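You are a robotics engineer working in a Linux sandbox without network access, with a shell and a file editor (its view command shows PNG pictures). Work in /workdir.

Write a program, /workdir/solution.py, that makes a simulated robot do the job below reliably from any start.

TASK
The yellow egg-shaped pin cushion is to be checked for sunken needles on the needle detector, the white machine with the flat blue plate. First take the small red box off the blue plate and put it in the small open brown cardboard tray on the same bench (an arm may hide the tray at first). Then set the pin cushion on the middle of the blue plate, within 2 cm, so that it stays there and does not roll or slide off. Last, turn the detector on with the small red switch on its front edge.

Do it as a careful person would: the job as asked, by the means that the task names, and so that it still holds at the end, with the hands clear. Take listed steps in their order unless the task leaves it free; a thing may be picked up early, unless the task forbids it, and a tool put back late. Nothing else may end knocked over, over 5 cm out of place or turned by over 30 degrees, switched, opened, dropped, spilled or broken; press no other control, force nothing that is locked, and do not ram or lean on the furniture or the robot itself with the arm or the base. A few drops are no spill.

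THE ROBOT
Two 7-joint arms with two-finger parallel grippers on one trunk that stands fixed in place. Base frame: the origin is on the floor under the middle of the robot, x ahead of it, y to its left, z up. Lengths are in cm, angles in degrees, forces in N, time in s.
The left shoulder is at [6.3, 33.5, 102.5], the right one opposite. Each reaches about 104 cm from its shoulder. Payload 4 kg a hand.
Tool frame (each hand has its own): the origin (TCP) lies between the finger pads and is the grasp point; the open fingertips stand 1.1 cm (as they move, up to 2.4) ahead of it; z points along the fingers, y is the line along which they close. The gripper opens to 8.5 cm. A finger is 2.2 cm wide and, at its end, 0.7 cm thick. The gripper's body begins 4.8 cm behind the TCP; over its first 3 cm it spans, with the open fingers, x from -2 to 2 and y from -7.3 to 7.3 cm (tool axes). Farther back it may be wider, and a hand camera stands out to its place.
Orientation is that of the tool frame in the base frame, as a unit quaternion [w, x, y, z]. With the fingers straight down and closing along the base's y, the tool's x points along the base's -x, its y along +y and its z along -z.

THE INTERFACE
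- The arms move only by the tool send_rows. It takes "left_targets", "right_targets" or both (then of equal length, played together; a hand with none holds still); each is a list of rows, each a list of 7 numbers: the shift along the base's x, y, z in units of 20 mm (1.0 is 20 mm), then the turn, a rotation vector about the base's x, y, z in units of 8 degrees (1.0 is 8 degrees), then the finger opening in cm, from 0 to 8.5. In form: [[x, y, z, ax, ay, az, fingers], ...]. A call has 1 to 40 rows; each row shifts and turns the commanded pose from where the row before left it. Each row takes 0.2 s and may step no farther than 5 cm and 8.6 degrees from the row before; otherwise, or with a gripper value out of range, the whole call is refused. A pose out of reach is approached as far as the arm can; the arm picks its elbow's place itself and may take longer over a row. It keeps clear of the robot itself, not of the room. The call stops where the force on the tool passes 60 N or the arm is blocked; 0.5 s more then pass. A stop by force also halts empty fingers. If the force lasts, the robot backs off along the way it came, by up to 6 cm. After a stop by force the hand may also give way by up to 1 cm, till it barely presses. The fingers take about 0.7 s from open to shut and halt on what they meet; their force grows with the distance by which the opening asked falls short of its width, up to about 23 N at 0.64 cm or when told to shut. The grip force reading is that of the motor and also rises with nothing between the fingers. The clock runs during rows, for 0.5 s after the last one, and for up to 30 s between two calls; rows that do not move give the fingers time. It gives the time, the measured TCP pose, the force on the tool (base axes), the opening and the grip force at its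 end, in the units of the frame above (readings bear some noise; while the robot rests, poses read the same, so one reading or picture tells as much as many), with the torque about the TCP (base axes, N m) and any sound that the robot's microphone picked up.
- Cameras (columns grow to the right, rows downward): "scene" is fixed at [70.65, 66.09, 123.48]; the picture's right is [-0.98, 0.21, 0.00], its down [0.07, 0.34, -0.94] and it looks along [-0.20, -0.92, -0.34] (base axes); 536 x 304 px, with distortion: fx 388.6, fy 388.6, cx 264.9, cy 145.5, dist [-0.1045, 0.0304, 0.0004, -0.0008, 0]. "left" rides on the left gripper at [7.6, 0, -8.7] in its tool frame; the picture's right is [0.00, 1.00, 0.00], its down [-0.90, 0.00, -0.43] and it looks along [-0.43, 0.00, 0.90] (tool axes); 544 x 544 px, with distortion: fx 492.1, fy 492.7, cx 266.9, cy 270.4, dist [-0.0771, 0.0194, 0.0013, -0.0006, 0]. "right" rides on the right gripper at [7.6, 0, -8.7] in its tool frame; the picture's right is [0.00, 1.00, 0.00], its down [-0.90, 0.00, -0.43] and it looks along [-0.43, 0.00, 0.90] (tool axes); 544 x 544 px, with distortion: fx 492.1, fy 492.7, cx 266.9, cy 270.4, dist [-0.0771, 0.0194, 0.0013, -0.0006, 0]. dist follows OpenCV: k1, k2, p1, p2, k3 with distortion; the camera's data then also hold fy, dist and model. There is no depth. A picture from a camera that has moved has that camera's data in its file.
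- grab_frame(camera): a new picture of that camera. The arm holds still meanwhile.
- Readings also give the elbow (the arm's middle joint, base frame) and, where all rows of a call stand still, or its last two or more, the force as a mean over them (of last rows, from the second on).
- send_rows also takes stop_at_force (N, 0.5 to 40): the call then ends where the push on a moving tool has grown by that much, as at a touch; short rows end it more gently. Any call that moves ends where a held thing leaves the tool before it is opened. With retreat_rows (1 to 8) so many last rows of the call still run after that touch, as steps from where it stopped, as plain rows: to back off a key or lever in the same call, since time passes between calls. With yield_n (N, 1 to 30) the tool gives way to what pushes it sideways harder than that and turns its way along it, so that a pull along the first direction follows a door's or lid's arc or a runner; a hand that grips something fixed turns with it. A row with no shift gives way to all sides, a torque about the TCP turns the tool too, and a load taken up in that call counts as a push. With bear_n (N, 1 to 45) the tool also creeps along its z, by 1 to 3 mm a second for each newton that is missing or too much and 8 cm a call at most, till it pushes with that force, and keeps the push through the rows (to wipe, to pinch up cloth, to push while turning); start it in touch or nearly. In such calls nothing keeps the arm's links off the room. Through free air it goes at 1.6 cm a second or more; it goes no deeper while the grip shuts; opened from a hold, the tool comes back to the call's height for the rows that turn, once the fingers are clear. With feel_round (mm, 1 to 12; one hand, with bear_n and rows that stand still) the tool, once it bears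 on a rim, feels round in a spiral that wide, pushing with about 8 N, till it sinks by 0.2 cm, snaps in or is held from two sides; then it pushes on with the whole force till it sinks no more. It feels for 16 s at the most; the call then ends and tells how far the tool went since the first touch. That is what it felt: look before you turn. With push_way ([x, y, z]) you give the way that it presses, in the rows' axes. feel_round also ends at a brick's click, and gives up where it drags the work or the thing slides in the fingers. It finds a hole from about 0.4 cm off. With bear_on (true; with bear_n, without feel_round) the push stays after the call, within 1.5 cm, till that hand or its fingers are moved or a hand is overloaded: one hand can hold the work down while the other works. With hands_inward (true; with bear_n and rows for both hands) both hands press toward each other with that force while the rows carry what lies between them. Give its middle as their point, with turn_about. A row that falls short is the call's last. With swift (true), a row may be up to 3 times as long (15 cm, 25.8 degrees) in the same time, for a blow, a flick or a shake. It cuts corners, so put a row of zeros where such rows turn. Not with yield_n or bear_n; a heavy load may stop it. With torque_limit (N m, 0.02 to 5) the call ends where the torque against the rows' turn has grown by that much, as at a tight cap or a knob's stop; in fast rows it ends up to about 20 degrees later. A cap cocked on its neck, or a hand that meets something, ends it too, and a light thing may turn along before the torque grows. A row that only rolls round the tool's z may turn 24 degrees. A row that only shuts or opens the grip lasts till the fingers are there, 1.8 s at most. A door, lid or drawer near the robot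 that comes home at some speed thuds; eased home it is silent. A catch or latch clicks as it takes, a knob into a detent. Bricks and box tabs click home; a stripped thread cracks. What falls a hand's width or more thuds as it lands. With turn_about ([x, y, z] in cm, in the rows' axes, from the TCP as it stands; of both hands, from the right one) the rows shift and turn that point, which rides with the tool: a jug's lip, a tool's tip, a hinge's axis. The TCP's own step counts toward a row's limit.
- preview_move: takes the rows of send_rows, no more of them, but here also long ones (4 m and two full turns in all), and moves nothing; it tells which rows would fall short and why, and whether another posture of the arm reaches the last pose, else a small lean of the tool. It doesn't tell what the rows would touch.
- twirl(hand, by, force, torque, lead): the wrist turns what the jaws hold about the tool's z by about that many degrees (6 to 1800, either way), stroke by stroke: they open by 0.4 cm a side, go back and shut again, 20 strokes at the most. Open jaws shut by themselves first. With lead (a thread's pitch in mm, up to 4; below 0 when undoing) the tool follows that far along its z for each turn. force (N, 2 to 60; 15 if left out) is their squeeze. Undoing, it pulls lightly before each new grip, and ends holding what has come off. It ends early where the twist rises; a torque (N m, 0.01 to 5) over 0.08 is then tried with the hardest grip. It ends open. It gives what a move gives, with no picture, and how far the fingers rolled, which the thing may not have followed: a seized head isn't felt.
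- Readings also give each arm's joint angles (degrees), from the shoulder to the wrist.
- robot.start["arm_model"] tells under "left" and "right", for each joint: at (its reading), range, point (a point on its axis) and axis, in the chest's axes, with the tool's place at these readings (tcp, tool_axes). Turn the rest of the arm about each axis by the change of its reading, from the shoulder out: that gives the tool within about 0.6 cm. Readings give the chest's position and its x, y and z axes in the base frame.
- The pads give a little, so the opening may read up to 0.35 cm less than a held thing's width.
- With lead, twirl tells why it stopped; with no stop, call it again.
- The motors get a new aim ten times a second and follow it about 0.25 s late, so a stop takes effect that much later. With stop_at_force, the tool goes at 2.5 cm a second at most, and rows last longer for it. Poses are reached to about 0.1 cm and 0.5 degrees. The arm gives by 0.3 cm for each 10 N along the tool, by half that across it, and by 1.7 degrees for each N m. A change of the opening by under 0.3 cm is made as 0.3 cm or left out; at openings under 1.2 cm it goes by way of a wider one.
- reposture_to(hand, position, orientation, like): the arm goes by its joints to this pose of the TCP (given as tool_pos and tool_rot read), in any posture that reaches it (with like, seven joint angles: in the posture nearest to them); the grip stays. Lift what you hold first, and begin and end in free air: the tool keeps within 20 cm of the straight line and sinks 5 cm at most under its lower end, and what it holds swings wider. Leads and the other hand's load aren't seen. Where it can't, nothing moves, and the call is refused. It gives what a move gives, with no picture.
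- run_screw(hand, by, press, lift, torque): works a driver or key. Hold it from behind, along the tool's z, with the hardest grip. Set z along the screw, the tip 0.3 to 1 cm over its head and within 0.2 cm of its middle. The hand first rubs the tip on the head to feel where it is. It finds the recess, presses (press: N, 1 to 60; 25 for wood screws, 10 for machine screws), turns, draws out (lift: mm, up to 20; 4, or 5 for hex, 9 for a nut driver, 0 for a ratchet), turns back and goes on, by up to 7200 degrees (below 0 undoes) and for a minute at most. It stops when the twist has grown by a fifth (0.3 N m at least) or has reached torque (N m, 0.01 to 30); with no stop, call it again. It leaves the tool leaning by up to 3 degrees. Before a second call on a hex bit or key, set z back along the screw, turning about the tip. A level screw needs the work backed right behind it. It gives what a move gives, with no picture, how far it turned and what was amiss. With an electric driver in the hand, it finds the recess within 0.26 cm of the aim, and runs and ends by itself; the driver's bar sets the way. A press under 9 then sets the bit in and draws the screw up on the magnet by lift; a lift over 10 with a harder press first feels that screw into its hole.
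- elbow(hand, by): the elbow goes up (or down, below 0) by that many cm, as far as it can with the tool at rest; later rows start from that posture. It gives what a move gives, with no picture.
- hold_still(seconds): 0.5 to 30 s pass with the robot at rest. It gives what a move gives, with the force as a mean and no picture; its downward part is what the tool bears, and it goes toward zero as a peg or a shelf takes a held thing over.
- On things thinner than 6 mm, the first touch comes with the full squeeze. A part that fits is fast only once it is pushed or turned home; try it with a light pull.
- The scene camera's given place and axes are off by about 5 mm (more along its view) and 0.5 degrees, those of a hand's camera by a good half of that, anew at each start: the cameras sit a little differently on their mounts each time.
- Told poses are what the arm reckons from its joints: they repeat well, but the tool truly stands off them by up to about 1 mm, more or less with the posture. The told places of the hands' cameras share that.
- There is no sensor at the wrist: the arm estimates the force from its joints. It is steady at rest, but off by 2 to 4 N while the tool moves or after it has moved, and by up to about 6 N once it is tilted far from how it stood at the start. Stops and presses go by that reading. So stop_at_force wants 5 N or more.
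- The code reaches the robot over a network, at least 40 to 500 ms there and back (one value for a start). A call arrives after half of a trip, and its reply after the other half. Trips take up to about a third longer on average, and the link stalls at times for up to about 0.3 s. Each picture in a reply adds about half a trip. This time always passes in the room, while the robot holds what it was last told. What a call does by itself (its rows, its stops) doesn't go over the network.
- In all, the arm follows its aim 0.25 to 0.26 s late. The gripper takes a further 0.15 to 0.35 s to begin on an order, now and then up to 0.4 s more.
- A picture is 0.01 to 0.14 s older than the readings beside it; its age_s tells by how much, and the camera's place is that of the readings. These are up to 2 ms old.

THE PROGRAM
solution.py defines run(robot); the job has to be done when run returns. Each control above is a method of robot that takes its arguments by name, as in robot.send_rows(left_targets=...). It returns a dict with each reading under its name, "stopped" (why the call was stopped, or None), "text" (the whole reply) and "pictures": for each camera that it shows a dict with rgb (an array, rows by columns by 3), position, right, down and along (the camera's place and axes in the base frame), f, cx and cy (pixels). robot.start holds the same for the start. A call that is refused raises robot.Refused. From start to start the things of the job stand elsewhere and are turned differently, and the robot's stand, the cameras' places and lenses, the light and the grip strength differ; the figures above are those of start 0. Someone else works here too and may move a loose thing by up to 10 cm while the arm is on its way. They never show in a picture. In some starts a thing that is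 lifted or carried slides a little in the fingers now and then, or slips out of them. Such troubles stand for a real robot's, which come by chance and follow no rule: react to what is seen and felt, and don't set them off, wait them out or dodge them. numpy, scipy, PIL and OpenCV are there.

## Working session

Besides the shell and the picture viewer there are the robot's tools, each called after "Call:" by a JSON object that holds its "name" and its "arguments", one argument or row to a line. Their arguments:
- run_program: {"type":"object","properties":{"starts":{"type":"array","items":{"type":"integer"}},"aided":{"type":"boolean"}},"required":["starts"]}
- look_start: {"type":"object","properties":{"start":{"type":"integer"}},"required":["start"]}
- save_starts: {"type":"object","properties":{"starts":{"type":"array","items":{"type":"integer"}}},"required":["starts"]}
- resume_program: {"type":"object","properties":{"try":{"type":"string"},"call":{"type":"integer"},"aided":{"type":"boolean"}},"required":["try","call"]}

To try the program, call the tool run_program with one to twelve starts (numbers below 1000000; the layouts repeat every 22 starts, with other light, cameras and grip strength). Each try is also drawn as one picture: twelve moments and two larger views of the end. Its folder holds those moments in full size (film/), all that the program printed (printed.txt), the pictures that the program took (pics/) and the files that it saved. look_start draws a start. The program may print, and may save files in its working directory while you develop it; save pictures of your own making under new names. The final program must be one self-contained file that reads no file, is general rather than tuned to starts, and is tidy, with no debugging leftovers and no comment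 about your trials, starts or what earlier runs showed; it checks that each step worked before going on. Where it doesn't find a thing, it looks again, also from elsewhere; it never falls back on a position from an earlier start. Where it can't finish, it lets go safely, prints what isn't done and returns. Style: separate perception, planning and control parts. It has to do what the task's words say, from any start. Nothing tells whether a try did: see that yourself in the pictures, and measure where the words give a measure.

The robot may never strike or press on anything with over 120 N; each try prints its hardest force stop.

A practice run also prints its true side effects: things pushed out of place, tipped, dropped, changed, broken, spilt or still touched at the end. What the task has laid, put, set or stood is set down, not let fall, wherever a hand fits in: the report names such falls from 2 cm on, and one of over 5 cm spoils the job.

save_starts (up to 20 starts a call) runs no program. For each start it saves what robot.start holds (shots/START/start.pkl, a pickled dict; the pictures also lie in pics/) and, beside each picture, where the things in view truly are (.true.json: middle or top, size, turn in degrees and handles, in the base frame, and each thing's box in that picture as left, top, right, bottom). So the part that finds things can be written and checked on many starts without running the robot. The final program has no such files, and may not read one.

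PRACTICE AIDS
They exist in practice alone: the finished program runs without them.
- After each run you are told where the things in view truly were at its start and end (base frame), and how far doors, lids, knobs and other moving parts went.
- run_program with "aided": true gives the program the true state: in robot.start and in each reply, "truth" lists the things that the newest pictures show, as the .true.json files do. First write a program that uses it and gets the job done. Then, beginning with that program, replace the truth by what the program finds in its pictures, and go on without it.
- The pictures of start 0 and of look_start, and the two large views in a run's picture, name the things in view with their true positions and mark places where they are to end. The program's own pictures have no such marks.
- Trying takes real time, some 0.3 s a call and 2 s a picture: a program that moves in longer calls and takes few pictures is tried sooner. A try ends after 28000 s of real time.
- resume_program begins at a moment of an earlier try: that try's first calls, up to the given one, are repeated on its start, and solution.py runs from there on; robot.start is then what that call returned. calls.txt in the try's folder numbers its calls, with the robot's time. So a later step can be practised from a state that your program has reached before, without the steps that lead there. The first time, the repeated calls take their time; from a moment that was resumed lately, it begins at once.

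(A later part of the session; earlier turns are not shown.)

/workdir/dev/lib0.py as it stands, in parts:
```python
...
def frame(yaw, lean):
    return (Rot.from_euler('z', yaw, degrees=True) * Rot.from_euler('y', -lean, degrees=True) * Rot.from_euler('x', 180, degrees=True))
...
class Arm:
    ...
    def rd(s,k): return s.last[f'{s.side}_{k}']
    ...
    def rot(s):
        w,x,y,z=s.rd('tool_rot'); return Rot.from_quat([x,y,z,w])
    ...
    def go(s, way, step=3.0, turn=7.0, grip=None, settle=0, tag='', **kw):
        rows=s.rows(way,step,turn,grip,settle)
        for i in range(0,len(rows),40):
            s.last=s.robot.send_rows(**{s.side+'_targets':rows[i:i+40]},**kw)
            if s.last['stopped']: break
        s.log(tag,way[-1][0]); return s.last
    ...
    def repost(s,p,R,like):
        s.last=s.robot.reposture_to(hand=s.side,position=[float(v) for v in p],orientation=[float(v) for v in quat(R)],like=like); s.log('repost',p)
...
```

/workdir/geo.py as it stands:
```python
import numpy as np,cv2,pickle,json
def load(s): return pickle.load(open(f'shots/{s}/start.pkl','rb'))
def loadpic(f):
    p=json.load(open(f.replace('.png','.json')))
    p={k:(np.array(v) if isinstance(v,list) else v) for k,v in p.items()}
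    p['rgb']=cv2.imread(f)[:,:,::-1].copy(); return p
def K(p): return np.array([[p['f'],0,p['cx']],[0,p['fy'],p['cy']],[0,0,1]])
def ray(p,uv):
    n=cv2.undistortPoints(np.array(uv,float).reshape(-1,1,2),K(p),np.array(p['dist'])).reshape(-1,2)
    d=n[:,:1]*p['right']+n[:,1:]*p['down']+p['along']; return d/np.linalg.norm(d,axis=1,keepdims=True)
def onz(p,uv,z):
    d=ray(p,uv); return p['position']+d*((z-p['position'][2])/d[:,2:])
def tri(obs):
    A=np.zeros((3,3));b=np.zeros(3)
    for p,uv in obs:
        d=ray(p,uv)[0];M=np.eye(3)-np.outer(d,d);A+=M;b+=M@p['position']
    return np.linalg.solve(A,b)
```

View /workdir/v/a.png

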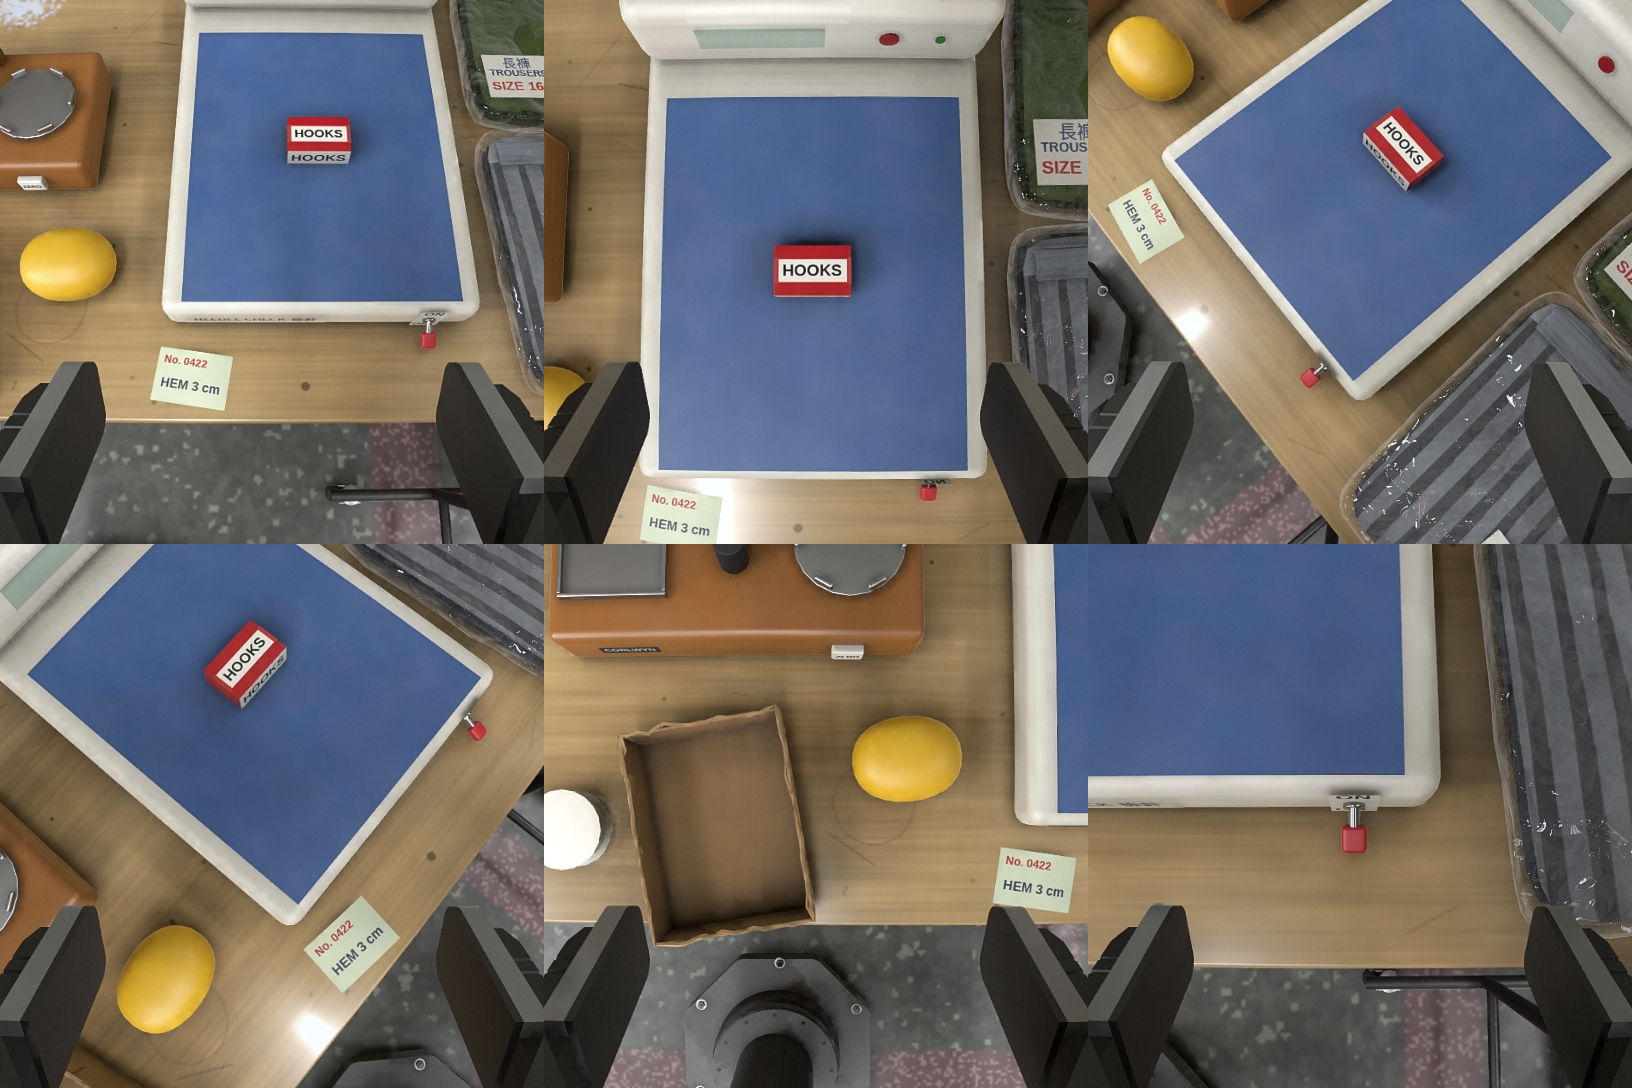

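```bash
cd /workdir; python3 - <<'E'
from geo import *
ims=[]
for f in ('026','028'):
    p=loadpic(f'runs/003_start0/pics/{f}_left.png')
    print(p['position'],p['along'])
    xs=np.arange(-10,10,1/30);zs=np.arange(16,-4,-1/30)
    X,Z=np.meshgrid(xs,zs)
    P=np.stack([50+X,0*X-8+1.1,105+Z],-1).reshape(-1,3)-p['position']
    c=np.stack([P@p['right'],P@p['down'],P@p['along']],-1)
    uv=cv2.projectPoints(c,np.zeros(3),np.zeros(3),K(p),p['dist'])[0].reshape(*X.shape,2).astype(np.float32)
    im=cv2.remap(p['rgb'][:,:,::-1],uv[...,0],uv[...,1],cv2.INTER_CUBIC)
    im=(255*(im/255.)**.6).astype(np.uint8).copy()
    for x in range(-10,11):
        for z in range(-4,17): cv2.circle(im,(300+30*x,480-30*z),2 if (x%5==0 and z%5==0) else 1,(0,0,255) if x and z else (0,255,0),-1)
    ims.append(im)
cv2.imwrite('v/a.png',np.hstack(ims))
E
```

```text
[ 50.1   23.96 109.93] [-0.0049 -0.9634 -0.2679]
[ 50.08  23.94 109.95] [-0.005  -0.9631 -0.2693]
```

View /workdir/v/a.png

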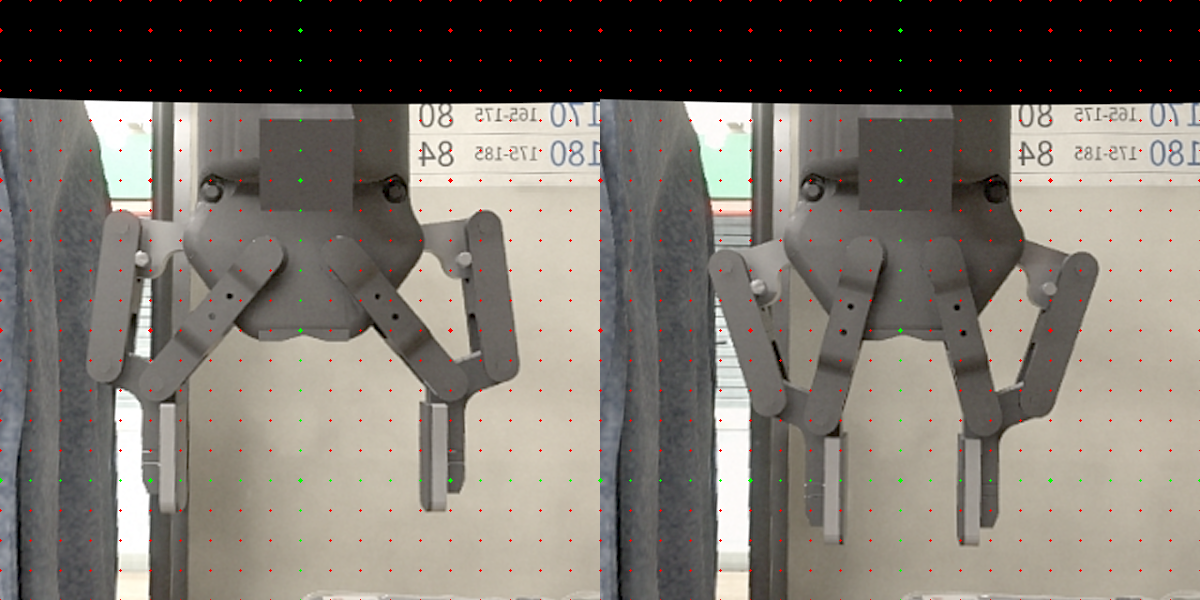

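```bash
cd /workdir; python3 - <<'E'
from geo import *
P=[loadpic(f'runs/003_start0/pics/{f}_right.png') for f in ('005','007','010','012','015','018')]
def o(u,v): return (P[u//544+3*(v//544)],(u%544,v%544))
print('FL',tri([o(181,301),o(659,470),o(1176,158),o(297,904),o(1057,812)]))
print('FR',tri([o(462,301),o(967,470),o(1360,375),o(480,678),o(1404,774)]))
print('BL',tri([o(199,33),o(666,98),o(28,674)]))
print('BR',tri([o(421,35),o(958,97),o(1611,157)]))
print('cap',tri([o(428,340),o(928,492),o(1310,377),o(476,730),o(1353,838)]))
print('led',onz(P[1],[(940-544,40)],86.7),'lamp',tri([o(889,39),o(1606,64)]))
print('body',onz(P[1],[(643-544,300),(981-544,300)],82),onz(P[4],[(1014-544,200),(1040-544,824-544)],82))
print('head',onz(P[1],[(623-544,20),(1003-544,20)],89.5),onz(P[1],[(800-544,57)],83.2))
print('winder',onz(P[4],[(552-544,636-544),(924-544,636-544)],83),onz(P[4],[(700-544,658-544)],78.5),onz(P[0],[(107,55),(110,160)],83), onz(P[0],[(60,190)],78.5))
print('tray',onz(P[4],[(620-544,736-544),(778-544,706-544),(814-544,920-544),(655-544,946-544)],83))
print('bench edge',onz(P[4],[(950-544,924-544)],78))
def col(i,u,v):
    c=P[i]['rgb'][v-2:v+3,u-2:u+3].reshape(-1,3).mean(0); return c.round(), cv2.cvtColor(np.uint8([[c]]),cv2.COLOR_RGB2HSV)[0,0]
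for n,a in dict(plate=(0,250,230),box=(0,318,145),cap=(0,428,340),egg=(0,60,260),eggdark=(0,110,270),egghi=(4,345,222),bench=(0,130,220),bench2=(4,400,300),winder=(4,200,70),winderside=(4,200,105),trayfloor=(4,170,280),traywall=(4,170,185),white=(0,172,280)).items(): print(n,col(*a))
E
```

```text
FL [ 57.20618735 -27.39560262  82.73247813]
FR [ 57.30977436 -52.53281285  82.36472335]
BL [ 88.27591452 -27.35595285  82.49220291]
BR [ 88.45993805 -52.59632061  82.36427668]
cap [ 54.31183604 -49.97526998  79.40720193]
led [[ 91.11276345 -50.0140245   86.7       ]] lamp [ 91.14105341 -46.05562514  86.94413286]
body [[ 70.88175678 -25.62700827  82.        ]
 [ 70.82401307 -54.05677208  82.        ]] [[ 62.49136168 -24.32259164  82.        ]
 [ 56.07860386 -26.46692027  82.        ]]
head [[ 91.33645728 -26.01912564  89.5       ]
 [ 91.16342849 -53.99481647  89.5       ]] [[ 91.53016577 -38.9010281   83.2       ]]
winder [[ 70.96723035  12.55399834  83.        ]
 [ 70.76262251 -16.84273893  83.        ]] [[70.40818713  1.67287632 78.5       ]] [[ 84.82036881 -17.70873005  83.        ]
 [ 71.45676423 -19.64103172  83.        ]] [[ 70.67922574 -12.96766302  78.5       ]]
tray [[62.92838937  6.90464151 83.        ]
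 [65.19968553 -5.46448603 83.        ]
 [48.6478407  -8.27429973 83.        ]
 [46.52277226  4.16230638 83.        ]]
bench edge [[ 47.15029215 -20.30516206  78.        ]]
plate (array([ 81., 106., 153.]), array([109, 122, 153], dtype=uint8))
box (array([171.,  39.,  43.]), array([179, 197, 171], dtype=uint8))
cap (array([175.,  60.,  64.]), array([179, 169, 174], dtype=uint8))
egg (array([239., 195.,  73.]), array([ 22, 178, 239], dtype=uint8))
eggdark (array([171., 130.,  37.]), array([ 21, 200, 171], dtype=uint8))
egghi (array([225., 184.,  82.]), array([ 21, 163, 225], dtype=uint8))
bench (array([165., 139.,  99.]), array([ 19, 103, 164], dtype=uint8))
bench2 (array([170., 143., 100.]), array([ 18, 104, 169], dtype=uint8))
winder (array([150., 102.,  61.]), array([ 14, 153, 150], dtype=uint8))
winderside (array([128.,  86.,  49.]), array([ 14, 159, 128], dtype=uint8))
trayfloor (array([131., 105.,  74.]), array([ 16, 111, 131], dtype=uint8))
traywall (array([108.,  85.,  62.]), array([ 15, 111, 108], dtype=uint8))
white (array([233., 232., 219.]), array([ 26,  15, 233], dtype=uint8))
```

```bash
cd /workdir; cat > dev/aided.py <<'E'
import os
SHOTS=[]; KNOWN={}
def tip(w):
    return 1.05+5.715*(np.sqrt(1-(w/11.43-0.092)**2)-0.758)*0.92
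def run(robot):
    try: job(robot)
    finally: pickle.dump(SHOTS,open('shots.pkl','wb'))
def job(robot):
    L,R=Arm(robot,'left'),Arm(robot,'right')
    def note(tr):
        for t in tr: KNOWN[t['name'],'top' in t]=t
    note(robot.start['truth'])
    def snap(tag,cam='right'):
        g=robot.grab_frame(camera=cam); note(g['truth'])
        SHOTS.append(dict(tag=tag,pic=g['pictures'][cam],truth=g['truth'],pos=R.pos,rot=R.rot.as_quat(),open=R.rd('opening')))
        print('   snap',tag,[(t['name'],t['centre'],t.get('yaw'),t.get('tilt'),t.get('now')) for t in g['truth'] if 'centre' in t and t['name'] in('hook box','pin cushion','bits tray','needle detector power switch')])
    def C(n): return np.array(KNOWN[n,False]['centre'])
    def Y(n): return KNOWN[n,False]['yaw']
    def wrap(a): return (a+90)%180-90
    def look(tag,target,dist,yaw,lean):
        F=frame(yaw,lean); cam=np.array(target)-F.apply([-0.43,0,0.903])*dist
        R.go([(cam-F.apply([7.6,0,-8.7]),F)],tag=tag,settle=2); snap(tag)
    L.repost([32,28,112],frame(0,0),[0,0,0,100,0,80,0])
    R.repost([46,-33,113],frame(0,45),[0,0,0,100,0,40,0]); snap('over')
    P=np.array(KNOWN['needle detector plate',True]['top'])
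    look('p1',P+[-3,0,0],40,-50,38)
    look('p2',P+[-5,2,0],40,45,15)
    look('t1',P+[-12,28,0],40,0,28)
    look('t2',C('bits tray')+[0,0,2.5],32,0,25)
    for attempt in range(3):
        look('b1',C('hook box'),30,0,28)
        for k in range(3):
            b=C('hook box'); F=frame(wrap(Y('hook box')+90),18)
            g=np.array([b[0],b[1],b[2]-1.1+0.7+tip(6)])+F.apply([0,0,-1])*[1,1,0]*1.2
            R.go([(g+[0,0,9],F)],tag='bh',grip=8.5,settle=2); snap('bh')
            if np.linalg.norm(C('hook box')-b)<0.3: break
        R.go([(g,F)],tag='bdown',step=1,stop_at_force=10); snap('bdown')
        R.go([(g,F)],tag='close',grip=6.6,settle=1);R.go([(g,F)],tag='close',grip=5.0,settle=3); snap('bclosed')
        r=R.go([(g+[0,0,4],F)],tag='lift',step=1); snap('blift'); print(r['text'][-400:])
        if R.rd('opening')<5.4: R.go([(R.pos+[0,0,6],None)],grip=8.5); continue
        for k in range(3):
            t=C('bits tray'); F=frame(wrap(Y('bits tray')+90-20)+20,18)
            r=R.go([([t[0],t[1],g[2]+4],F)],tag='carry',step=2,turn=5,settle=2); snap('tcarry')
            if R.rd('opening')<5.4: break
            r=R.go([([t[0],t[1],g[2]+10],F)],tag='carry',step=2,turn=5,settle=2); snap('thigh')
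            if np.linalg.norm(C('bits tray')-t)<0.3: break
        if R.rd('opening')<5.4: R.go([(R.pos+[0,0,6],None)],grip=8.5); continue
        z=g[2]-4.5
        R.go([([t[0],t[1],z+1.2],F)],tag='down',step=1,stop_at_force=8)
        r=R.go([([t[0],t[1],z-1],F)],tag='touch',step=.15,stop_at_force=6); snap('tset');print(r['text'][-400:])
        R.go([(R.pos,None)],tag='open',grip=7.5,settle=3)
        R.go([(R.pos+[0,0,10],None)],tag='up',step=2); R.grip=8.5
        break
    look('t3',C('bits tray')+[0,0,2.5],32,0,25)
    for attempt in range(3):
        look('c1',C('pin cushion'),32,0,25)
        for k in range(3):
            b=C('pin cushion'); F=frame(wrap(Y('pin cushion')+90-10)+10,15)
            g=b+[0,0,0.5]
            R.go([(g+[0,0,10],F)],tag='ch',grip=8.1,settle=2); snap('ch')
            if np.linalg.norm(C('pin cushion')-b)<0.3: break
        R.go([(g,F)],tag='cdown',step=1,stop_at_force=10); snap('cdown')
        R.go([(g,F)],tag='close',grip=7.4,settle=1);R.go([(g,F)],tag='close',grip=6.0,settle=3); snap('cclosed')
        r=R.go([([g[0],g[1],88.5],F)],tag='lift',step=1); snap('clift')
        if R.rd('opening')<6.3: R.go([(R.pos+[0,0,6],None)],grip=8.5); continue
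        F=frame(0,15)
        r=R.go([([P[0],P[1],88.5],F)],tag='carry',step=2,turn=5,settle=2); snap('ccarry')
        if R.rd('opening')<6.3: R.go([(R.pos+[0,0,6],None)],grip=8.5); continue
        r=R.go([([P[0],P[1],85],F)],tag='touch',step=.15,stop_at_force=6); snap('cset')
        R.go([(R.pos,None)],tag='open',grip=8.5,settle=4); snap('copen')
        R.go([(R.pos+[-2,0,8],None)],tag='up',step=2); snap('cup')
        break
    look('p3',P+[0,0,0],38,0,33)
    s=np.array(KNOWN['needle detector power switch',False]['handles'][0]); pv=np.array(KNOWN['needle detector power switch',False]['pivot'])
    look('s1',s,22,-15,28)
    F=frame(0,0); g=s+[-0.2,0,-0.8+tip(1)]
    R.go([(g+[0,0,6],F)],tag='sh',grip=3,settle=2); snap('sh')
    R.go([(g,F)],tag='sdown',step=1,stop_at_force=10); snap('sdown')
    R.go([(g,F)],tag='close',grip=0,settle=4); snap('sclosed')
    for a in (12,24,36,44,50):
        r=R.go([(g+Rot.from_euler('y',a,degrees=True).apply(s-pv)+pv-s,F)],tag='arc%d'%a,step=.2); snap('arc'); print(r['text'][-200:])
    R.go([(R.pos,None)],tag='open',grip=3,settle=4); snap('sopen')
    R.go([(R.pos+[-1,0,10],None)],tag='up',step=2); R.grip=8.5
    look('s2',s,22,-15,28)
    look('p4',P+[0,0,0],38,0,33)
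E
cat dev/lib0.py dev/aided.py > solution.py
```

```text
(no output)
```

Call:
{"name": "run_program", "arguments": {
  "starts": [0],
  "aided": true
}}

```text
start 0: the program ran to its end; ended at 192 s after 108 calls; force stops 0; side effects: jacket on hanger is still touched; yellow lid was dropped, not set down; pin cushion was let fall 6 cm into its place; picture: runs/004_start0/film.png
truly, at the start (base frame, cm): hook box middle [73.5, -40.0, 84.1], turned -90.0 degrees; bits tray top [56.3, -0.6, 78.5], turned -170.0 degrees; pin cushion middle [61.9, -15.9, 80.7], turned 5.0 degrees; needle detector plate top [73.5, -40.0, 83.0], turned -90.0 degrees; needle detector power switch middle [54.9, -50.0, 80.1], turned to -0.0 degrees (shut 0.0, open 50.0); bits tray middle [56.3, -0.6, 80.5], turned -170.0 degrees; jacket on a hanger middle [22.7, -72.1, 109.1], turned -92.0 degrees; empty spool middle [56.0, 13.0, 79.2], turned -90.0 degrees; jacket on a hanger middle [14.6, -72.2, 109.1], turned -89.0 degrees; skirt on a hanger middle [8.6, -72.1, 112.9], turned -90.0 degrees; shirt button middle [54.3, 20.8, 78.5], turned -43.0 degrees; work ticket middle [51.5, -28.0, 78.1], its own corners [[49.5, -24.2, 78.0], [48.5, -31.1, 78.0], [53.5, -31.8, 78.0], [54.5, -24.9, 78.0]], 100% lying open; blazer button middle [57.7, 20.8, 78.5], turned -60.0 degrees; skirt on a hanger middle [2.7, -72.0, 112.9], turned -88.0 degrees; button dish middle [56.0, 24.0, 78.6], turned -90.0 degrees; ribbon winder zero key middle [70.7, -11.0, 81.0], slid to -0.0 (shut 0.0, open 0.4)
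truly, at the end (base frame, cm): hook box middle [56.3, -0.3, 79.4], turned 10.0 degrees; bits tray top [56.3, -0.5, 78.5], turned -170.0 degrees; pin cushion middle [56.0, -14.6, 81.5], turned -35.0 degrees; needle detector plate top [73.5, -40.0, 83.0], turned -90.0 degrees; needle detector power switch middle [54.9, -50.0, 80.1], turned to -0.0 degrees (shut 0.0, open 50.0); needle detector middle [78.5, -40.0, 84.2], turned -90.0 degrees; sixth row fourth notion drawer middle [98.7, -33.7, 117.0], slid to 0.0 (shut 0.0, open 12.8); sixth row fifth notion drawer middle [98.7, -47.5, 117.0], slid to 0.0 (shut 0.0, open 12.8); fifth row fourth notion drawer middle [98.7, -33.7, 126.3], slid to 0.0 (shut 0.0, open 12.8); work ticket middle [51.5, -28.0, 78.1], its own corners [[49.5, -24.2, 78.0], [48.5, -31.1, 78.0], [53.5, -31.8, 78.0], [54.5, -24.9, 78.0]], 100% lying open; fifth row fifth notion drawer middle [98.7, -47.5, 126.3], slid to 0.0 (shut 0.0, open 12.8); sixth row third notion drawer middle [98.7, -19.9, 117.0], slid to 0.0 (shut 0.0, open 12.8); sixth row sixth notion drawer middle [98.7, -61.3, 117.0], slid to 0.0 (shut 0.0, open 12.8); take-up turntable middle [78.5, -11.0, 83.9], turned to 0.0 degrees (shut 0.0, open 360.0); ribbon winder zero key middle [70.7, -11.0, 81.0], slid to -0.0 (shut 0.0, open 0.4); shirt button middle [54.3, 20.8, 78.5], turned -43.0 degrees
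truly, parts that move: needle detector power switch turns from 0 (shut) to 50 (open) degrees: -0 at the start, -0 to -0 on the way, -0 at the end; ribbon winder zero key slides from 0 (shut) to 4 (open) mm: -0 at the start, -0 to -0 on the way, -0 at the end; sixth row fourth notion drawer slides from 0 (shut) to 128 (open) mm: 0 at the start, 0 to 0 on the way, 0 at the end; sixth row third notion drawer slides from 0 (shut) to 128 (open) mm: 0 at the start, 0 to 0 on the way, 0 at the end; take-up turntable turns from 0 (shut) to 360 (open) degrees: 0 at the start, 0 to 0 on the way, 0 at the end; fifth row fourth notion drawer slides from 0 (shut) to 128 (open) mm: 0 at the start, 0 to 0 on the way, 0 at the end; sixth row fifth notion drawer slides from 0 (shut) to 128 (open) mm: 0 at the start, 0 to 0 on the way, 0 at the end; fifth row third notion drawer slides from 0 (shut) to 128 (open) mm: 0 at the start, 0 to 0 on the way, 0 at the end
arm so far: 47 N
stops so far: 10
arc44 t 179.0 goal [ 54.24 -50.    83.06] pos [ 54.25 -49.99  83.09] F [1.1, 1.5, 1.8] open 0.0 13.5 J [-32.3, 42.6, -21.0, 89.6, 17.9, 51.1, 5.1] E [29.61, -48.6, 133.59] STOP None []
   snap arc [('hook box', [56.3, -0.3, 79.4], 10.0, 0, None), ('pin cushion', [56.0, -14.6, 81.5], -35.0, 72, None), ('needle detector power switch', [54.9, -50.0, 80.1], None, None, -0.0)]
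ol's z of: [240.0, -200.0]
chest position: [0.01, 0.04, 102.48]
chest axes: [[1.0, 0.0, 0.0], [0.0, 1.0, -0.0003], [0.0, 0.0003, 1.0]]
hardest press of base, trunk or arm so far: 47 N
stops so far: 10
arc50 t 180.6 goal [ 54.32 -50.    83.28] pos [ 54.1  -50.12  83.04] F [-2.7, 0.9, -0.1] open 0.0 13.0 J [-32.3, 42.8, -20.9, 89.4, 17.9, 51.6, 5.1] E [29.71, -48.71, 133.51] STOP None []
   snap arc [('hook box', [56.3, -0.3, 79.4], 10.0, 0, None), ('pin cushion', [56.0, -14.6, 81.5], -35.0, 72, None), ('needle detector power switch', [54.9, -50.0, 80.1], None, None, -0.0)]
ol's z of: [240.0, -200.0]
chest position: [0.01, 0.03, 102.48]
chest axes: [[1.0, 0.0, 0.0], [0.0, 1.0, -0.0002], [0.0, 0.0002, 1.0]]
hardest press of base, trunk or arm so far: 47 N
stops so far: 10
open t 183.4 goal [ 54.1  -50.12  83.04] pos [ 54.14 -50.14  82.98] F [-0.7, 0.8, -3.7] open 3.01 0.1 J [-32.3, 42.9, -20.9, 89.3, 17.9, 51.6, 5.1] E [29.71, -48.71, 133.51] STOP None []
   snap sopen [('hook box', [56.3, -0.3, 79.4], 10.0, 0, None), ('pin cushion', [56.0, -14.6, 81.5], -35.0, 72, None), ('needle detector power switch', [54.9, -50.0, 80.1], None, None, -0.0)]
up t 185.8 goal [ 53.14 -50.14  92.98] pos [ 53.1  -50.22  93.04] F [0.6, 1.9, -2.5] open 3.01 0.1 J [-34.2, 34.2, -22.9, 84.3, 13.9, 64.7, 8.6] E [25.1, -46.71, 137.39] STOP None []
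s2 t 188.0 goal [ 51.02 -49.07  90.63] pos [ 50.96 -48.97  90.58] F [0.2, -1.0, -2.5] open 8.53 0.1 J [-33.9, 19.7, -15.5, 121.7, 14.1, 11.8, -7.7] E [17.3, -41.3, 142.12] STOP None []
   snap s2 [('hook box', [56.3, -0.3, 79.4], 10.0, 0, None), ('pin cushion', [56.0, -14.6, 81.5], -35.0, 72, None), ('needle detector power switch', [54.9, -50.0, 80.1], None, None, -0.0)]
p4 t 191.4 goal [ 66.88 -40.   109.24] pos [ 66.92 -40.05 109.2 ] F [-1.0, -1.4, -0.4] open 8.53 0.1 J [-28.9, 22.1, -29.0, 82.5, 11.0, 45.2, -0.7] E [19.29, -41.09, 141.6] STOP None []
   snap p4 [('hook box', [56.3, -0.3, 79.4], 10.0, 0, None), ('pin cushion', [56.0, -14.6, 81.5], -35.0, 72, None), ('needle detector power switch', [54.9, -50.0, 80.1], None, None, -0.0)]
```

```bash
cd /workdir; cat > pl.sh <<'E'
grep -v -E "^(chest|ol's|right_|left_|right joints|stops so|hardest|.*joints allow)" $1/printed.txt | sed -E "s/ J \[[^]]*\]//; s/ \[\]$//; s/STOP None//; s/needle detector power //; s/, None//g; s/  +/ /g"
E
bash pl.sh runs/004_start0 | grep -v snap | cut -c1-230 | sed -n '1,62p'
```

```text
repost t 7.5 goal [ 32 28 112] pos [ 31.98 27.94 111.97] F [0.3, 1.3, 2.1] open 8.53 0.1 E [1.2, 34.02, 144.31] 
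repost t 15.8 goal [ 46 -33 113] pos [ 45.97 -33. 112.98] F [1.4, -1.6, -0.4] open 8.53 0.0 E [-6.31, -30.39, 142.7] 
p1 t 19.8 goal [ 64.51 -32.86 110.52] pos [ 64.56 -32.87 110.54] F [0.6, -0.7, -1.2] open 8.53 0.0 E [27.0, -36.41, 138.78] 
p2 t 23.8 goal [ 70.04 -36.46 111.97] pos [ 69.11 -34.5 113.9 ] F [1.5, -1.2, 2.3] open 8.53 0.1 E [30.98, -47.78, 133.0] STOP stopped in row 13 (right hand): the arm was blocked (upper arm on something outside); the commanded pos
t1 t 27.3 goal [ 57.1 -12. 111.72] pos [ 57.2 -12.28 110.97] F [-0.6, -0.6, -3.1] open 8.53 0.0 E [23.11, -37.0, 140.68] 
t2 t 29.9 goal [ 53.35 -0.6 103.91] pos [ 53.29 -0.57 103.95] F [-0.2, -1.3, 0.8] open 8.53 0.0 E [28.18, -29.11, 137.99] 
b1 t 35.0 goal [ 69.55 -40. 102.83] pos [ 68.56 -36.27 104.8 ] F [0.4, -2.1, -2.7] open 8.53 0.0 E [24.79, -48.31, 136.89] STOP stopped in row 16 (right hand): the arm was blocked (upper arm on something outside); the commanded po
bh t 36.9 goal [ 73.13 -40. 94.5 ] pos [ 70.56 -36.91 101.99] F [-5.6, 1.8, -0.8] open 8.53 0.2 E [28.39, -48.29, 134.56] STOP stopped in row 4 (right hand): the arm was blocked (upper arm on something outside); the commanded pose
bdown t 41.7 goal [ 73.13 -40. 85.5 ] pos [ 71.88 -37.67 98.08] F [-1.0, -0.4, -0.9] open 8.53 0.1 E [30.2, -47.3, 133.81] STOP stopped in row 8 (right hand): the arm was blocked (upper arm on something outside); the commanded pos
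close t 43.8 goal [ 73.13 -40. 85.5 ] pos [ 73.23 -37.74 91.92] F [1.0, 4.7, -0.1] open 6.63 0.0 E [33.5, -47.51, 130.81] STOP stopped in row 5 (right hand): the arm was blocked (upper arm on something outside); the commanded pose
close t 46.0 goal [ 73.13 -40. 85.5 ] pos [ 73.57 -38.67 90.97] F [0.3, -1.8, -1.2] open 5.05 0.1 E [34.01, -46.3, 131.01] STOP stopped in row 3 (right hand): the arm was blocked (upper arm on something outside); the commanded pos
lift t 47.9 goal [ 73.13 -40. 89.5 ] pos [ 73.1 -39.94 89.51] F [-0.1, -1.5, -0.2] open 5.05 0.1 E [34.9, -47.3, 129.5] 
_force: 0.1
the right upper arm leant on something, up to 10 N
 t 49.5 goal [ 73.1 -39.94 95.51] pos [ 73.1 -40.01 95.58] F [0.0, -0.3, -1.5] open 8.53 0.0 E [33.38, -46.61, 131.39] 
b1 t 51.3 goal [ 69.55 -40. 102.83] pos [ 69.56 -39.98 102.77] F [-1.2, -0.7, -1.2] open 8.53 0.1 E [25.19, -46.79, 137.32] 
bh t 53.7 goal [ 73.13 -40. 94.5 ] pos [ 73.14 -40.04 94.44] F [-0.1, -1.2, -0.2] open 8.53 0.1 E [33.6, -46.59, 131.09] 
bdown t 58.6 goal [ 73.13 -40. 85.5 ] pos [ 73.15 -40.02 85.57] F [1.3, -0.7, -0.9] open 8.53 0.0 E [36.09, -47.5, 128.0] 
close t 60.2 goal [ 73.13 -40. 85.5 ] pos [ 73.13 -40. 85.52] F [-0.2, -2.3, 0.3] open 6.6 0.0 E [36.0, -47.49, 128.19] 
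close t 62.3 goal [ 73.13 -40. 85.5 ] pos [ 73.13 -40.02 85.56] F [-1.5, -1.1, -0.5] open 5.89 22.2 E [36.0, -47.49, 128.19] 
lift t 64.3 goal [ 73.13 -40. 89.5 ] pos [ 73.12 -40.02 89.46] F [-0.2, 0.4, -2.3] open 5.89 22.4 E [34.91, -47.21, 129.59] 
, -0.17, -0.01]
carry t 70.3 goal [56.3 -0.6 89.5] pos [56.39 -0.59 89.46] F [-0.6, -1.1, -3.5] open 5.89 22.2 E [42.2, -36.7, 123.7] 
carry t 72.7 goal [56.3 -0.6 95.5] pos [56.37 -0.58 95.48] F [0.8, 1.5, -2.9] open 5.89 21.6 E [40.6, -36.11, 126.3] 
down t 79.3 goal [56.3 -0.6 82.2] pos [56.17 -0.6 82.17] F [-0.3, -0.4, -0.1] open 5.89 22.4 E [43.79, -36.49, 120.6] 
touch t 82.8 goal [56.3 -0.6 80. ] pos [56.32 -0.58 80.87] F [-0.2, 0.3, -1.9] open 5.89 22.1 E [44.2, -36.69, 119.78] STOP stopped in row 14 (right hand): the force on the tool changed by as much as was asked; the commanded pose 
9.78]
stopped in row 14 (right hand): the force on the tool changed by as much as was asked; the commanded pose now lies on the row's line, as far along as the tool got
open t 85.3 goal [56.32 -0.58 80.87] pos [56.32 -0.58 80.87] F [-0.3, 0.4, -2.1] open 7.47 0.1 E [44.2, -36.69, 119.78] 
up t 87.1 goal [56.32 -0.58 90.87] pos [56.26 -0.6 90.97] F [0.3, 0.7, -2.3] open 7.47 0.0 E [41.51, -36.61, 124.8] 
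t3 t 91.2 goal [ 53.35 -0.6 103.91] pos [ 53.39 -0.62 103.8 ] F [0.0, 0.6, -1.7] open 8.49 0.0 E [24.11, -26.3, 139.9] 
c1 t 94.0 goal [ 58.95 -15.9 101.61] pos [ 58.97 -15.93 101.57] F [-0.9, -0.8, -1.8] open 8.49 0.1 E [22.81, -33.89, 141.08] 
ch t 98.5 goal [ 61.9 -15.9 91.2] pos [ 61.94 -15.91 91.2 ] F [-1.1, 0.7, -1.9] open 8.09 0.0 E [39.3, -44.6, 125.38] 
cdown t 103.7 goal [ 61.9 -15.9 81.2] pos [ 61.92 -15.89 81.17] F [-1.3, 0.4, -0.4] open 8.09 0.0 E [41.81, -45.09, 121.11] 
close t 105.3 goal [ 61.9 -15.9 81.2] pos [ 61.92 -15.91 81.18] F [-1.7, 0.6, -1.4] open 7.41 0.0 E [41.71, -45.29, 121.1] 
close t 106.9 goal [ 61.9 -15.9 81.2] pos [ 61.94 -15.9 81.37] F [-0.9, 0.9, 2.6] open 6.2 3.9 E [41.7, -45.28, 120.99] 
lift t 109.7 goal [ 61.9 -15.9 88.5] pos [ 61.94 -15.86 88.38] F [-0.7, 0.1, -2.4] open 6.17 3.0 E [40.11, -44.8, 124.2] 
 t 111.4 goal [ 61.94 -15.86 94.38] pos [ 61.9 -15.91 94.34] F [-1.2, -0.3, -2.6] open 8.49 0.1 E [38.7, -43.89, 126.69] 
c1 t 115.4 goal [ 58.95 -15.9 108.61] pos [ 58.97 -15.89 108.68] F [-0.2, -0.8, -3.3] open 8.49 0.1 E [21.3, -34.78, 141.6] 
ch t 118.4 goal [ 67.1 -15.1 91.8] pos [ 67.1 -15.16 91.69] F [-1.4, -1.0, -0.5] open 8.09 0.0 E [37.3, -39.1, 129.99] 
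cdown t 123.6 goal [ 67.1 -15.1 81.8] pos [ 67.09 -15.03 81.81] F [-1.1, -0.4, 0.3] open 8.12 0.2 E [40.21, -38.63, 126.39] 
close t 125.2 goal [ 67.1 -15.1 81.8] pos [ 67.18 -15.14 82.02] F [0.3, -0.7, 2.8] open 7.53 6.2 E [40.22, -39.1, 126.2] 
close t 126.8 goal [ 67.1 -15.1 81.8] pos [ 67.05 -15.08 81.95] F [-1.4, -0.1, 5.6] open 6.32 11.4 E [40.21, -38.71, 126.4] 
lift t 129.5 goal [ 67.1 -15.1 88.5] pos [ 67.15 -15.1 88.23] F [0.8, -0.5, -3.2] open 6.29 6.9 E [38.41, -39.11, 128.68] 
 t 131.1 goal [ 67.15 -15.1 94.23] pos [ 67.05 -15.05 94.19] F [0.9, 0.6, -2.6] open 8.53 0.0 E [36.61, -38.92, 130.79] 
c1 t 133.5 goal [ 64.65 -15.2 108.41] pos [ 64.66 -15.19 108.5 ] F [-1.0, 0.5, -1.9] open 8.53 0.1 E [26.4, -33.89, 139.3] 
ch t 136.5 goal [ 54.8 -13.2 91.6] pos [ 54.81 -13.23 91.57] F [-0.5, -1.2, -2.7] open 8.12 0.0 E [29.11, -35.49, 137.6] 
cdown t 141.7 goal [ 54.8 -13.2 81.6] pos [ 54.8 -13.24 81.58] F [-2.5, 2.6, -1.0] open 8.12 0.1 E [33.8, -32.9, 134.1] 
close t 143.8 goal [ 54.8 -13.2 81.6] pos [ 54.82 -13.16 81.6 ] F [-1.8, 2.4, -0.8] open 7.41 0.1 E [33.9, -32.81, 133.98] 
close t 146.1 goal [ 54.8 -13.2 81.6] pos [ 54.85 -13.23 81.75] F [-0.1, 0.5, 1.9] open 6.17 4.0 E [33.81, -33.19, 134.0] 
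lift t 148.7 goal [ 54.8 -13.2 88.5] pos [ 54.7 -13.22 88.34] F [-0.8, 0.5, -3.3] open 6.11 2.5 E [30.38, -34.98, 136.71] 
 t 150.5 goal [ 54.7 -13.22 94.34] pos [ 54.76 -13.24 94.35] F [-0.1, 0.7, -1.4] open 8.53 0.1 E [27.62, -35.89, 138.5] 
p3 t 153.9 goal [ 66.88 -40. 109.24] pos [ 66.84 -40. 109.12] F [-0.2, -0.9, -1.1] open 8.53 0.0 E [19.51, -45.09, 140.49] 
s1 t 157.3 goal [ 51.02 -49.07 90.63] pos [ 50.99 -49.02 90.72] F [0.5, -0.9, -2.6] open 8.53 0.1 E [16.32, -44.2, 141.71] 
sh t 160.2 goal [ 54.3 -50. 87.42] pos [ 53.46 -49.68 90.25] F [-0.3, 0.9, -1.7] open 3.04 0.0 E [21.22, -48.2, 138.71] STOP stopped in row 5 (right hand): the arm was blocked (upper arm on something outside); the commanded pose i
sdown t 163.9 goal [ 54.3 -50. 81.42] pos [ 54.16 -49.8 88.01] F [1.2, 0.4, -0.1] open 3.04 0.1 E [24.32, -48.22, 137.21] STOP stopped in row 5 (right hand): the arm was blocked (upper arm on something outside); the commanded pose
close t 166.5 goal [ 54.3 -50. 81.42] pos [ 54.72 -49.72 86.81] F [-1.5, 0.0, -2.2] open 0.0 17.2 E [26.2, -47.6, 136.39] STOP stopped in row 3 (right hand): the arm was blocked (upper arm on something outside); the commanded pose
arc12 t 172.7 goal [ 54.16 -50. 81.86] pos [ 54.69 -49.76 83.17] F [0.5, -0.1, 6.2] open 0.0 17.1 E [29.4, -49.1, 133.51] 
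mething, up to 56 N
arc24 t 175.2 goal [ 54.11 -50. 82.31] pos [ 54.94 -49.61 83.39] F [-0.1, -0.2, -1.5] open 0.0 17.0 E [29.7, -47.98, 133.88] STOP stopped in row 3 (right hand): the arm was blocked (upper arm on something outside); the commanded p
 1.0]]
stopped in row 3 (right hand): the arm was blocked (upper arm on something outside); the commanded pose is now the measured one
```

View /workdir/runs/004_start0/film.png

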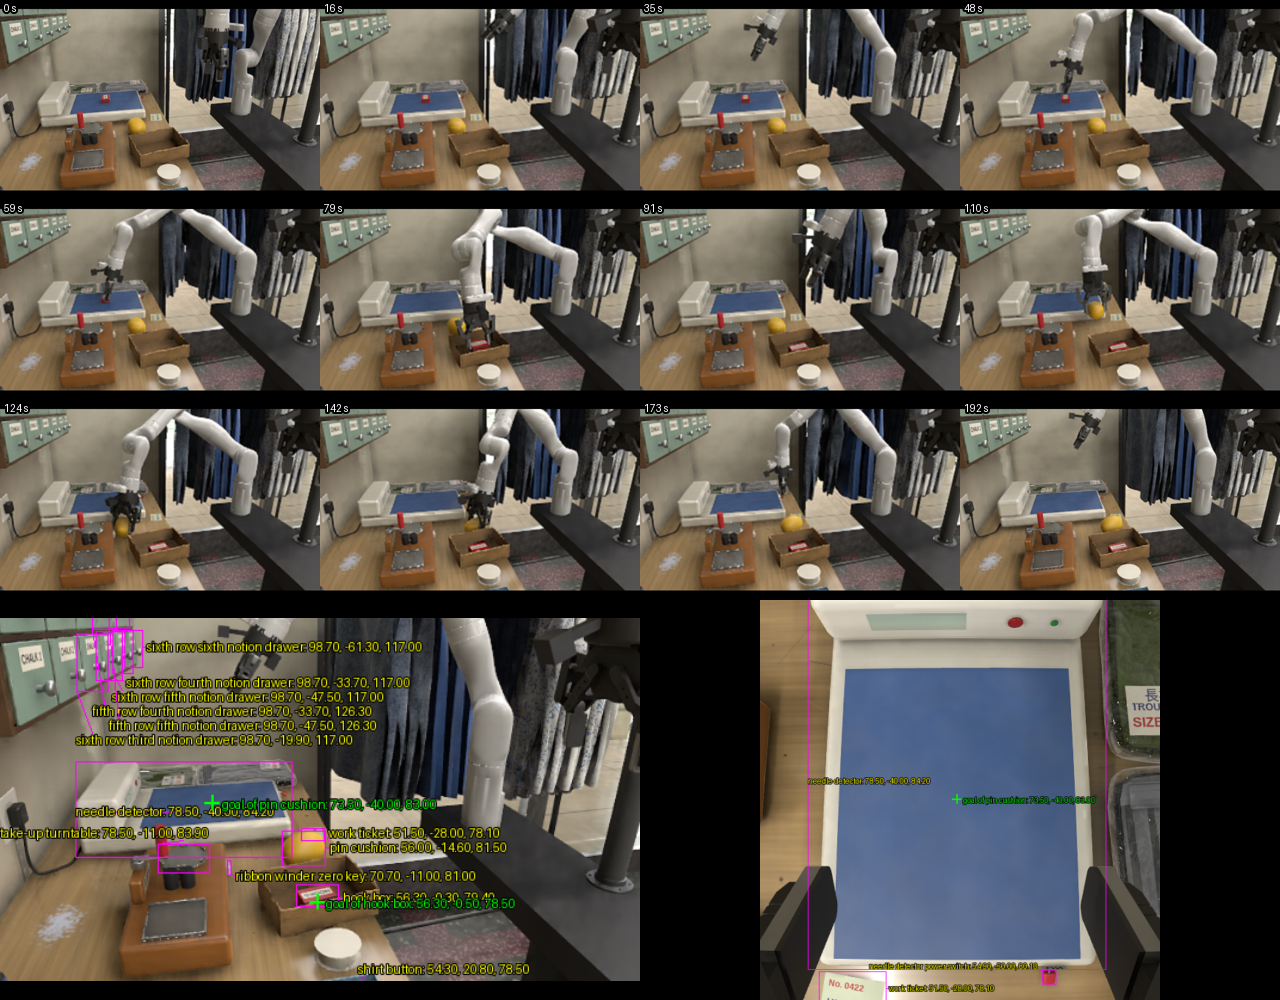

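```bash
cd /workdir; bash pl.sh runs/004_start0 | grep "snap c" | sed -E "s/\('hook[^)]*\),? ?//; s/\('bits[^)]*\),? ?//; s/\('switch[^)]*\),? ?//" ; cat > swiv.py <<'E'
import re,sys,numpy as np,pickle
from scipy.spatial.transform import Rotation as Rot
M=pickle.load(open('shots/0/start.pkl','rb'))['arm_model']['right']
def fk(q):
    pts=np.array(M['point']+[M['tcp']]);ax=np.array(M['axis'])
    for i in range(7):
        R=Rot.from_rotvec(ax[i]*(q[i]-M['at'][i]),degrees=True)
        pts[i+1:]=pts[i]+R.apply(pts[i+1:]-pts[i]);ax[i+1:]=R.apply(ax[i+1:]) if i<6 else ax[i+1:]
    return pts+[0,0,102.5]
def swivel(q):
    p=fk(q);s,e,w=p[1],p[3],p[5];u=(w-s)/np.linalg.norm(w-s);up=np.array([0,0,1.])-u*u[2];up/=np.linalg.norm(up);l=np.cross(up,u)
    return np.degrees(np.arctan2((e-s)@l,(e-s)@up)),e,w
if __name__=='__main__':
  for l in open(sys.argv[1]+'/printed.txt'):
    m=re.search(r'J (\[[^]]*\])',l)
    if m and not l.startswith(('close','arc')):
        q=eval(m.group(1));s,e,w=swivel(q);print(l.split()[0],q,'sw %.0f'%s,e.round(),w.round())
E
python3 swiv.py runs/004_start0 | sed -n '2,24p'
cat > sh.py <<'E'
import sys,pickle,cv2,numpy as np
S=pickle.load(open(sys.argv[1]+'/shots.pkl','rb'));w=int(sys.argv[2]);cols=int(sys.argv[3])
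sel=sys.argv[4:]
ims=[]
for i,s in enumerate(S):
    if s['tag'] in sel or str(i) in sel:
        im=cv2.resize(s['pic']['rgb'][:,:,::-1],(w,w),interpolation=cv2.INTER_AREA).copy();cv2.putText(im,f"{i} {s['tag']}",(3,14),0,.5,(0,255,0),1);ims.append(im)
while len(ims)%cols: ims.append(np.zeros_like(ims[0]))
cv2.imwrite('v/a.png',np.vstack([np.hstack(ims[i:i+cols]) for i in range(0,len(ims),cols)]))
E
python3 sh.py runs/004_start0 320 5 11 12 13 14 15 16 17 18 19 20 21 22 23 24 25 26 27 28 29 30
```

```text
 snap c1 [('pin cushion', [61.9, -15.9, 80.7], 5.0, 0), ]
 snap ch [('pin cushion', [61.9, -15.9, 80.7], 5.0, 0), ]
 snap cdown [('pin cushion', [61.9, -15.9, 80.7], 5.0, 0), ]
 snap cclosed [('pin cushion', [61.9, -15.9, 80.7], 5.0, 0), ]
 snap clift [('pin cushion', [61.9, -15.9, 87.7], 5.0, 0), ]
 snap c1 [('pin cushion', [67.1, -15.1, 81.3], -51.0, 76), ]
 snap ch [('pin cushion', [67.1, -15.1, 81.3], -51.0, 76), ]
 snap cdown [('pin cushion', [67.4, -15.2, 81.3], -53.0, 76), ]
 snap cclosed [('pin cushion', [67.5, -15.2, 81.3], -55.0, 76), ]
 snap clift [('pin cushion', [67.6, -15.2, 87.5], -57.0, 76), ]
 snap c1 [('pin cushion', [54.8, -13.2, 81.1], 107.0, 115), ]
 snap ch [('pin cushion', [54.8, -13.2, 81.1], 107.0, 115), ]
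 snap cdown [('pin cushion', [54.8, -13.2, 81.1], 107.0, 115), ]
 snap cclosed [('pin cushion', [54.9, -13.2, 81.1], 104.0, 114), ]
 snap clift [('pin cushion', [54.8, -13.2, 87.7], 105.0, 115), ]
repost [-14.3, -17.2, -9.3, 121.3, -11.1, 31.1, 11.4] sw 6 [ -6. -30. 143.] [ 24. -33. 135.]
p1 [-7.3, 30.9, -43.3, 74.4, 59.2, 80.8, -90.5] sw -25 [ 27. -36. 139.] [ 52. -18. 135.]
p2 [-28.8, 44.4, -70.4, 47.9, 43.8, 87.9, 13.3] sw -55 [ 31. -48. 133.] [ 59. -38. 143.]
t1 [-10.3, 25.4, -60.8, 82.0, 44.1, 67.7, -55.0] sw -29 [ 23. -37. 141.] [ 43. -13. 138.]
t2 [11.9, 33.1, -53.5, 81.7, 51.1, 69.4, -73.1] sw -31 [ 28. -29. 138.] [ 40.  -1. 132.]
b1 [-37.2, 35.9, -59.1, 81.3, 44.8, 53.2, -26.8] sw -36 [ 25. -48. 137.] [ 53. -36. 132.]
bh [-32.6, 40.9, -55.5, 75.0, 44.6, 57.3, -23.6] sw -38 [ 28. -48. 135.] [ 57. -37. 130.]
bdown [-29.0, 42.5, -48.0, 75.6, 43.4, 52.7, -22.7] sw -34 [ 30. -47. 134.] [ 59. -37. 126.]
lift [-25.1, 50.5, -38.5, 69.8, 36.2, 52.4, -15.8] sw -31 [ 35. -47. 130.] [ 64. -40. 119.]
t [-25.1, 47.2, -40.0, 64.3, 32.9, 60.1, -13.0] sw -31 [ 33. -47. 131.] [ 64. -40. 125.]
b1 [-33.9, 34.8, -44.9, 78.8, 31.5, 49.1, -14.8] sw -28 [ 25. -47. 137.] [ 55. -40. 130.]
bh [-25.0, 47.6, -39.3, 65.5, 33.1, 58.3, -13.0] sw -31 [ 34. -47. 131.] [ 63. -40. 124.]
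bdown [-24.6, 53.1, -36.5, 71.8, 37.3, 47.9, -17.1] sw -30 [ 36. -48. 128.] [ 64. -40. 115.]
lift [-25.0, 50.4, -37.7, 69.7, 35.1, 52.0, -15.4] sw -30 [ 35. -47. 130.] [ 64. -40. 119.]
carry [-4.4, 60.5, -67.2, 72.1, 41.8, 67.1, 45.1] sw -57 [ 42. -37. 124.] [ 58. -10. 119.]
carry [-3.6, 56.4, -68.8, 66.9, 38.2, 74.0, 46.6] sw -57 [ 41. -36. 126.] [ 58. -10. 125.]
down [-4.0, 65.3, -62.9, 76.3, 44.6, 59.0, 44.4] sw -55 [ 44. -37. 121.] [ 58. -10. 112.]
touch [-4.2, 66.5, -62.9, 77.2, 46.5, 57.5, 43.7] sw -56 [ 44. -37. 120.] [ 58. -10. 110.]
open [-4.2, 66.5, -62.9, 77.2, 46.5, 57.5, 43.7] sw -56 [ 44. -37. 120.] [ 58. -10. 110.]
up [-4.3, 58.8, -66.8, 71.6, 39.8, 67.8, 45.9] sw -56 [ 42. -37. 125.] [ 58. -10. 120.]
t3 [22.3, 27.7, -33.2, 81.9, 38.5, 62.5, -65.1] sw -18 [ 24. -26. 140.] [ 40.  -1. 132.]
c1 [-1.0, 24.0, -34.6, 92.0, 33.6, 49.6, -46.7] sw -16 [ 23. -34. 141.] [ 46. -16. 130.]
ch [-17.8, 57.7, -64.1, 69.2, 37.3, 72.5, 57.4] sw -53 [ 39. -45. 125.] [ 63. -24. 121.]
```

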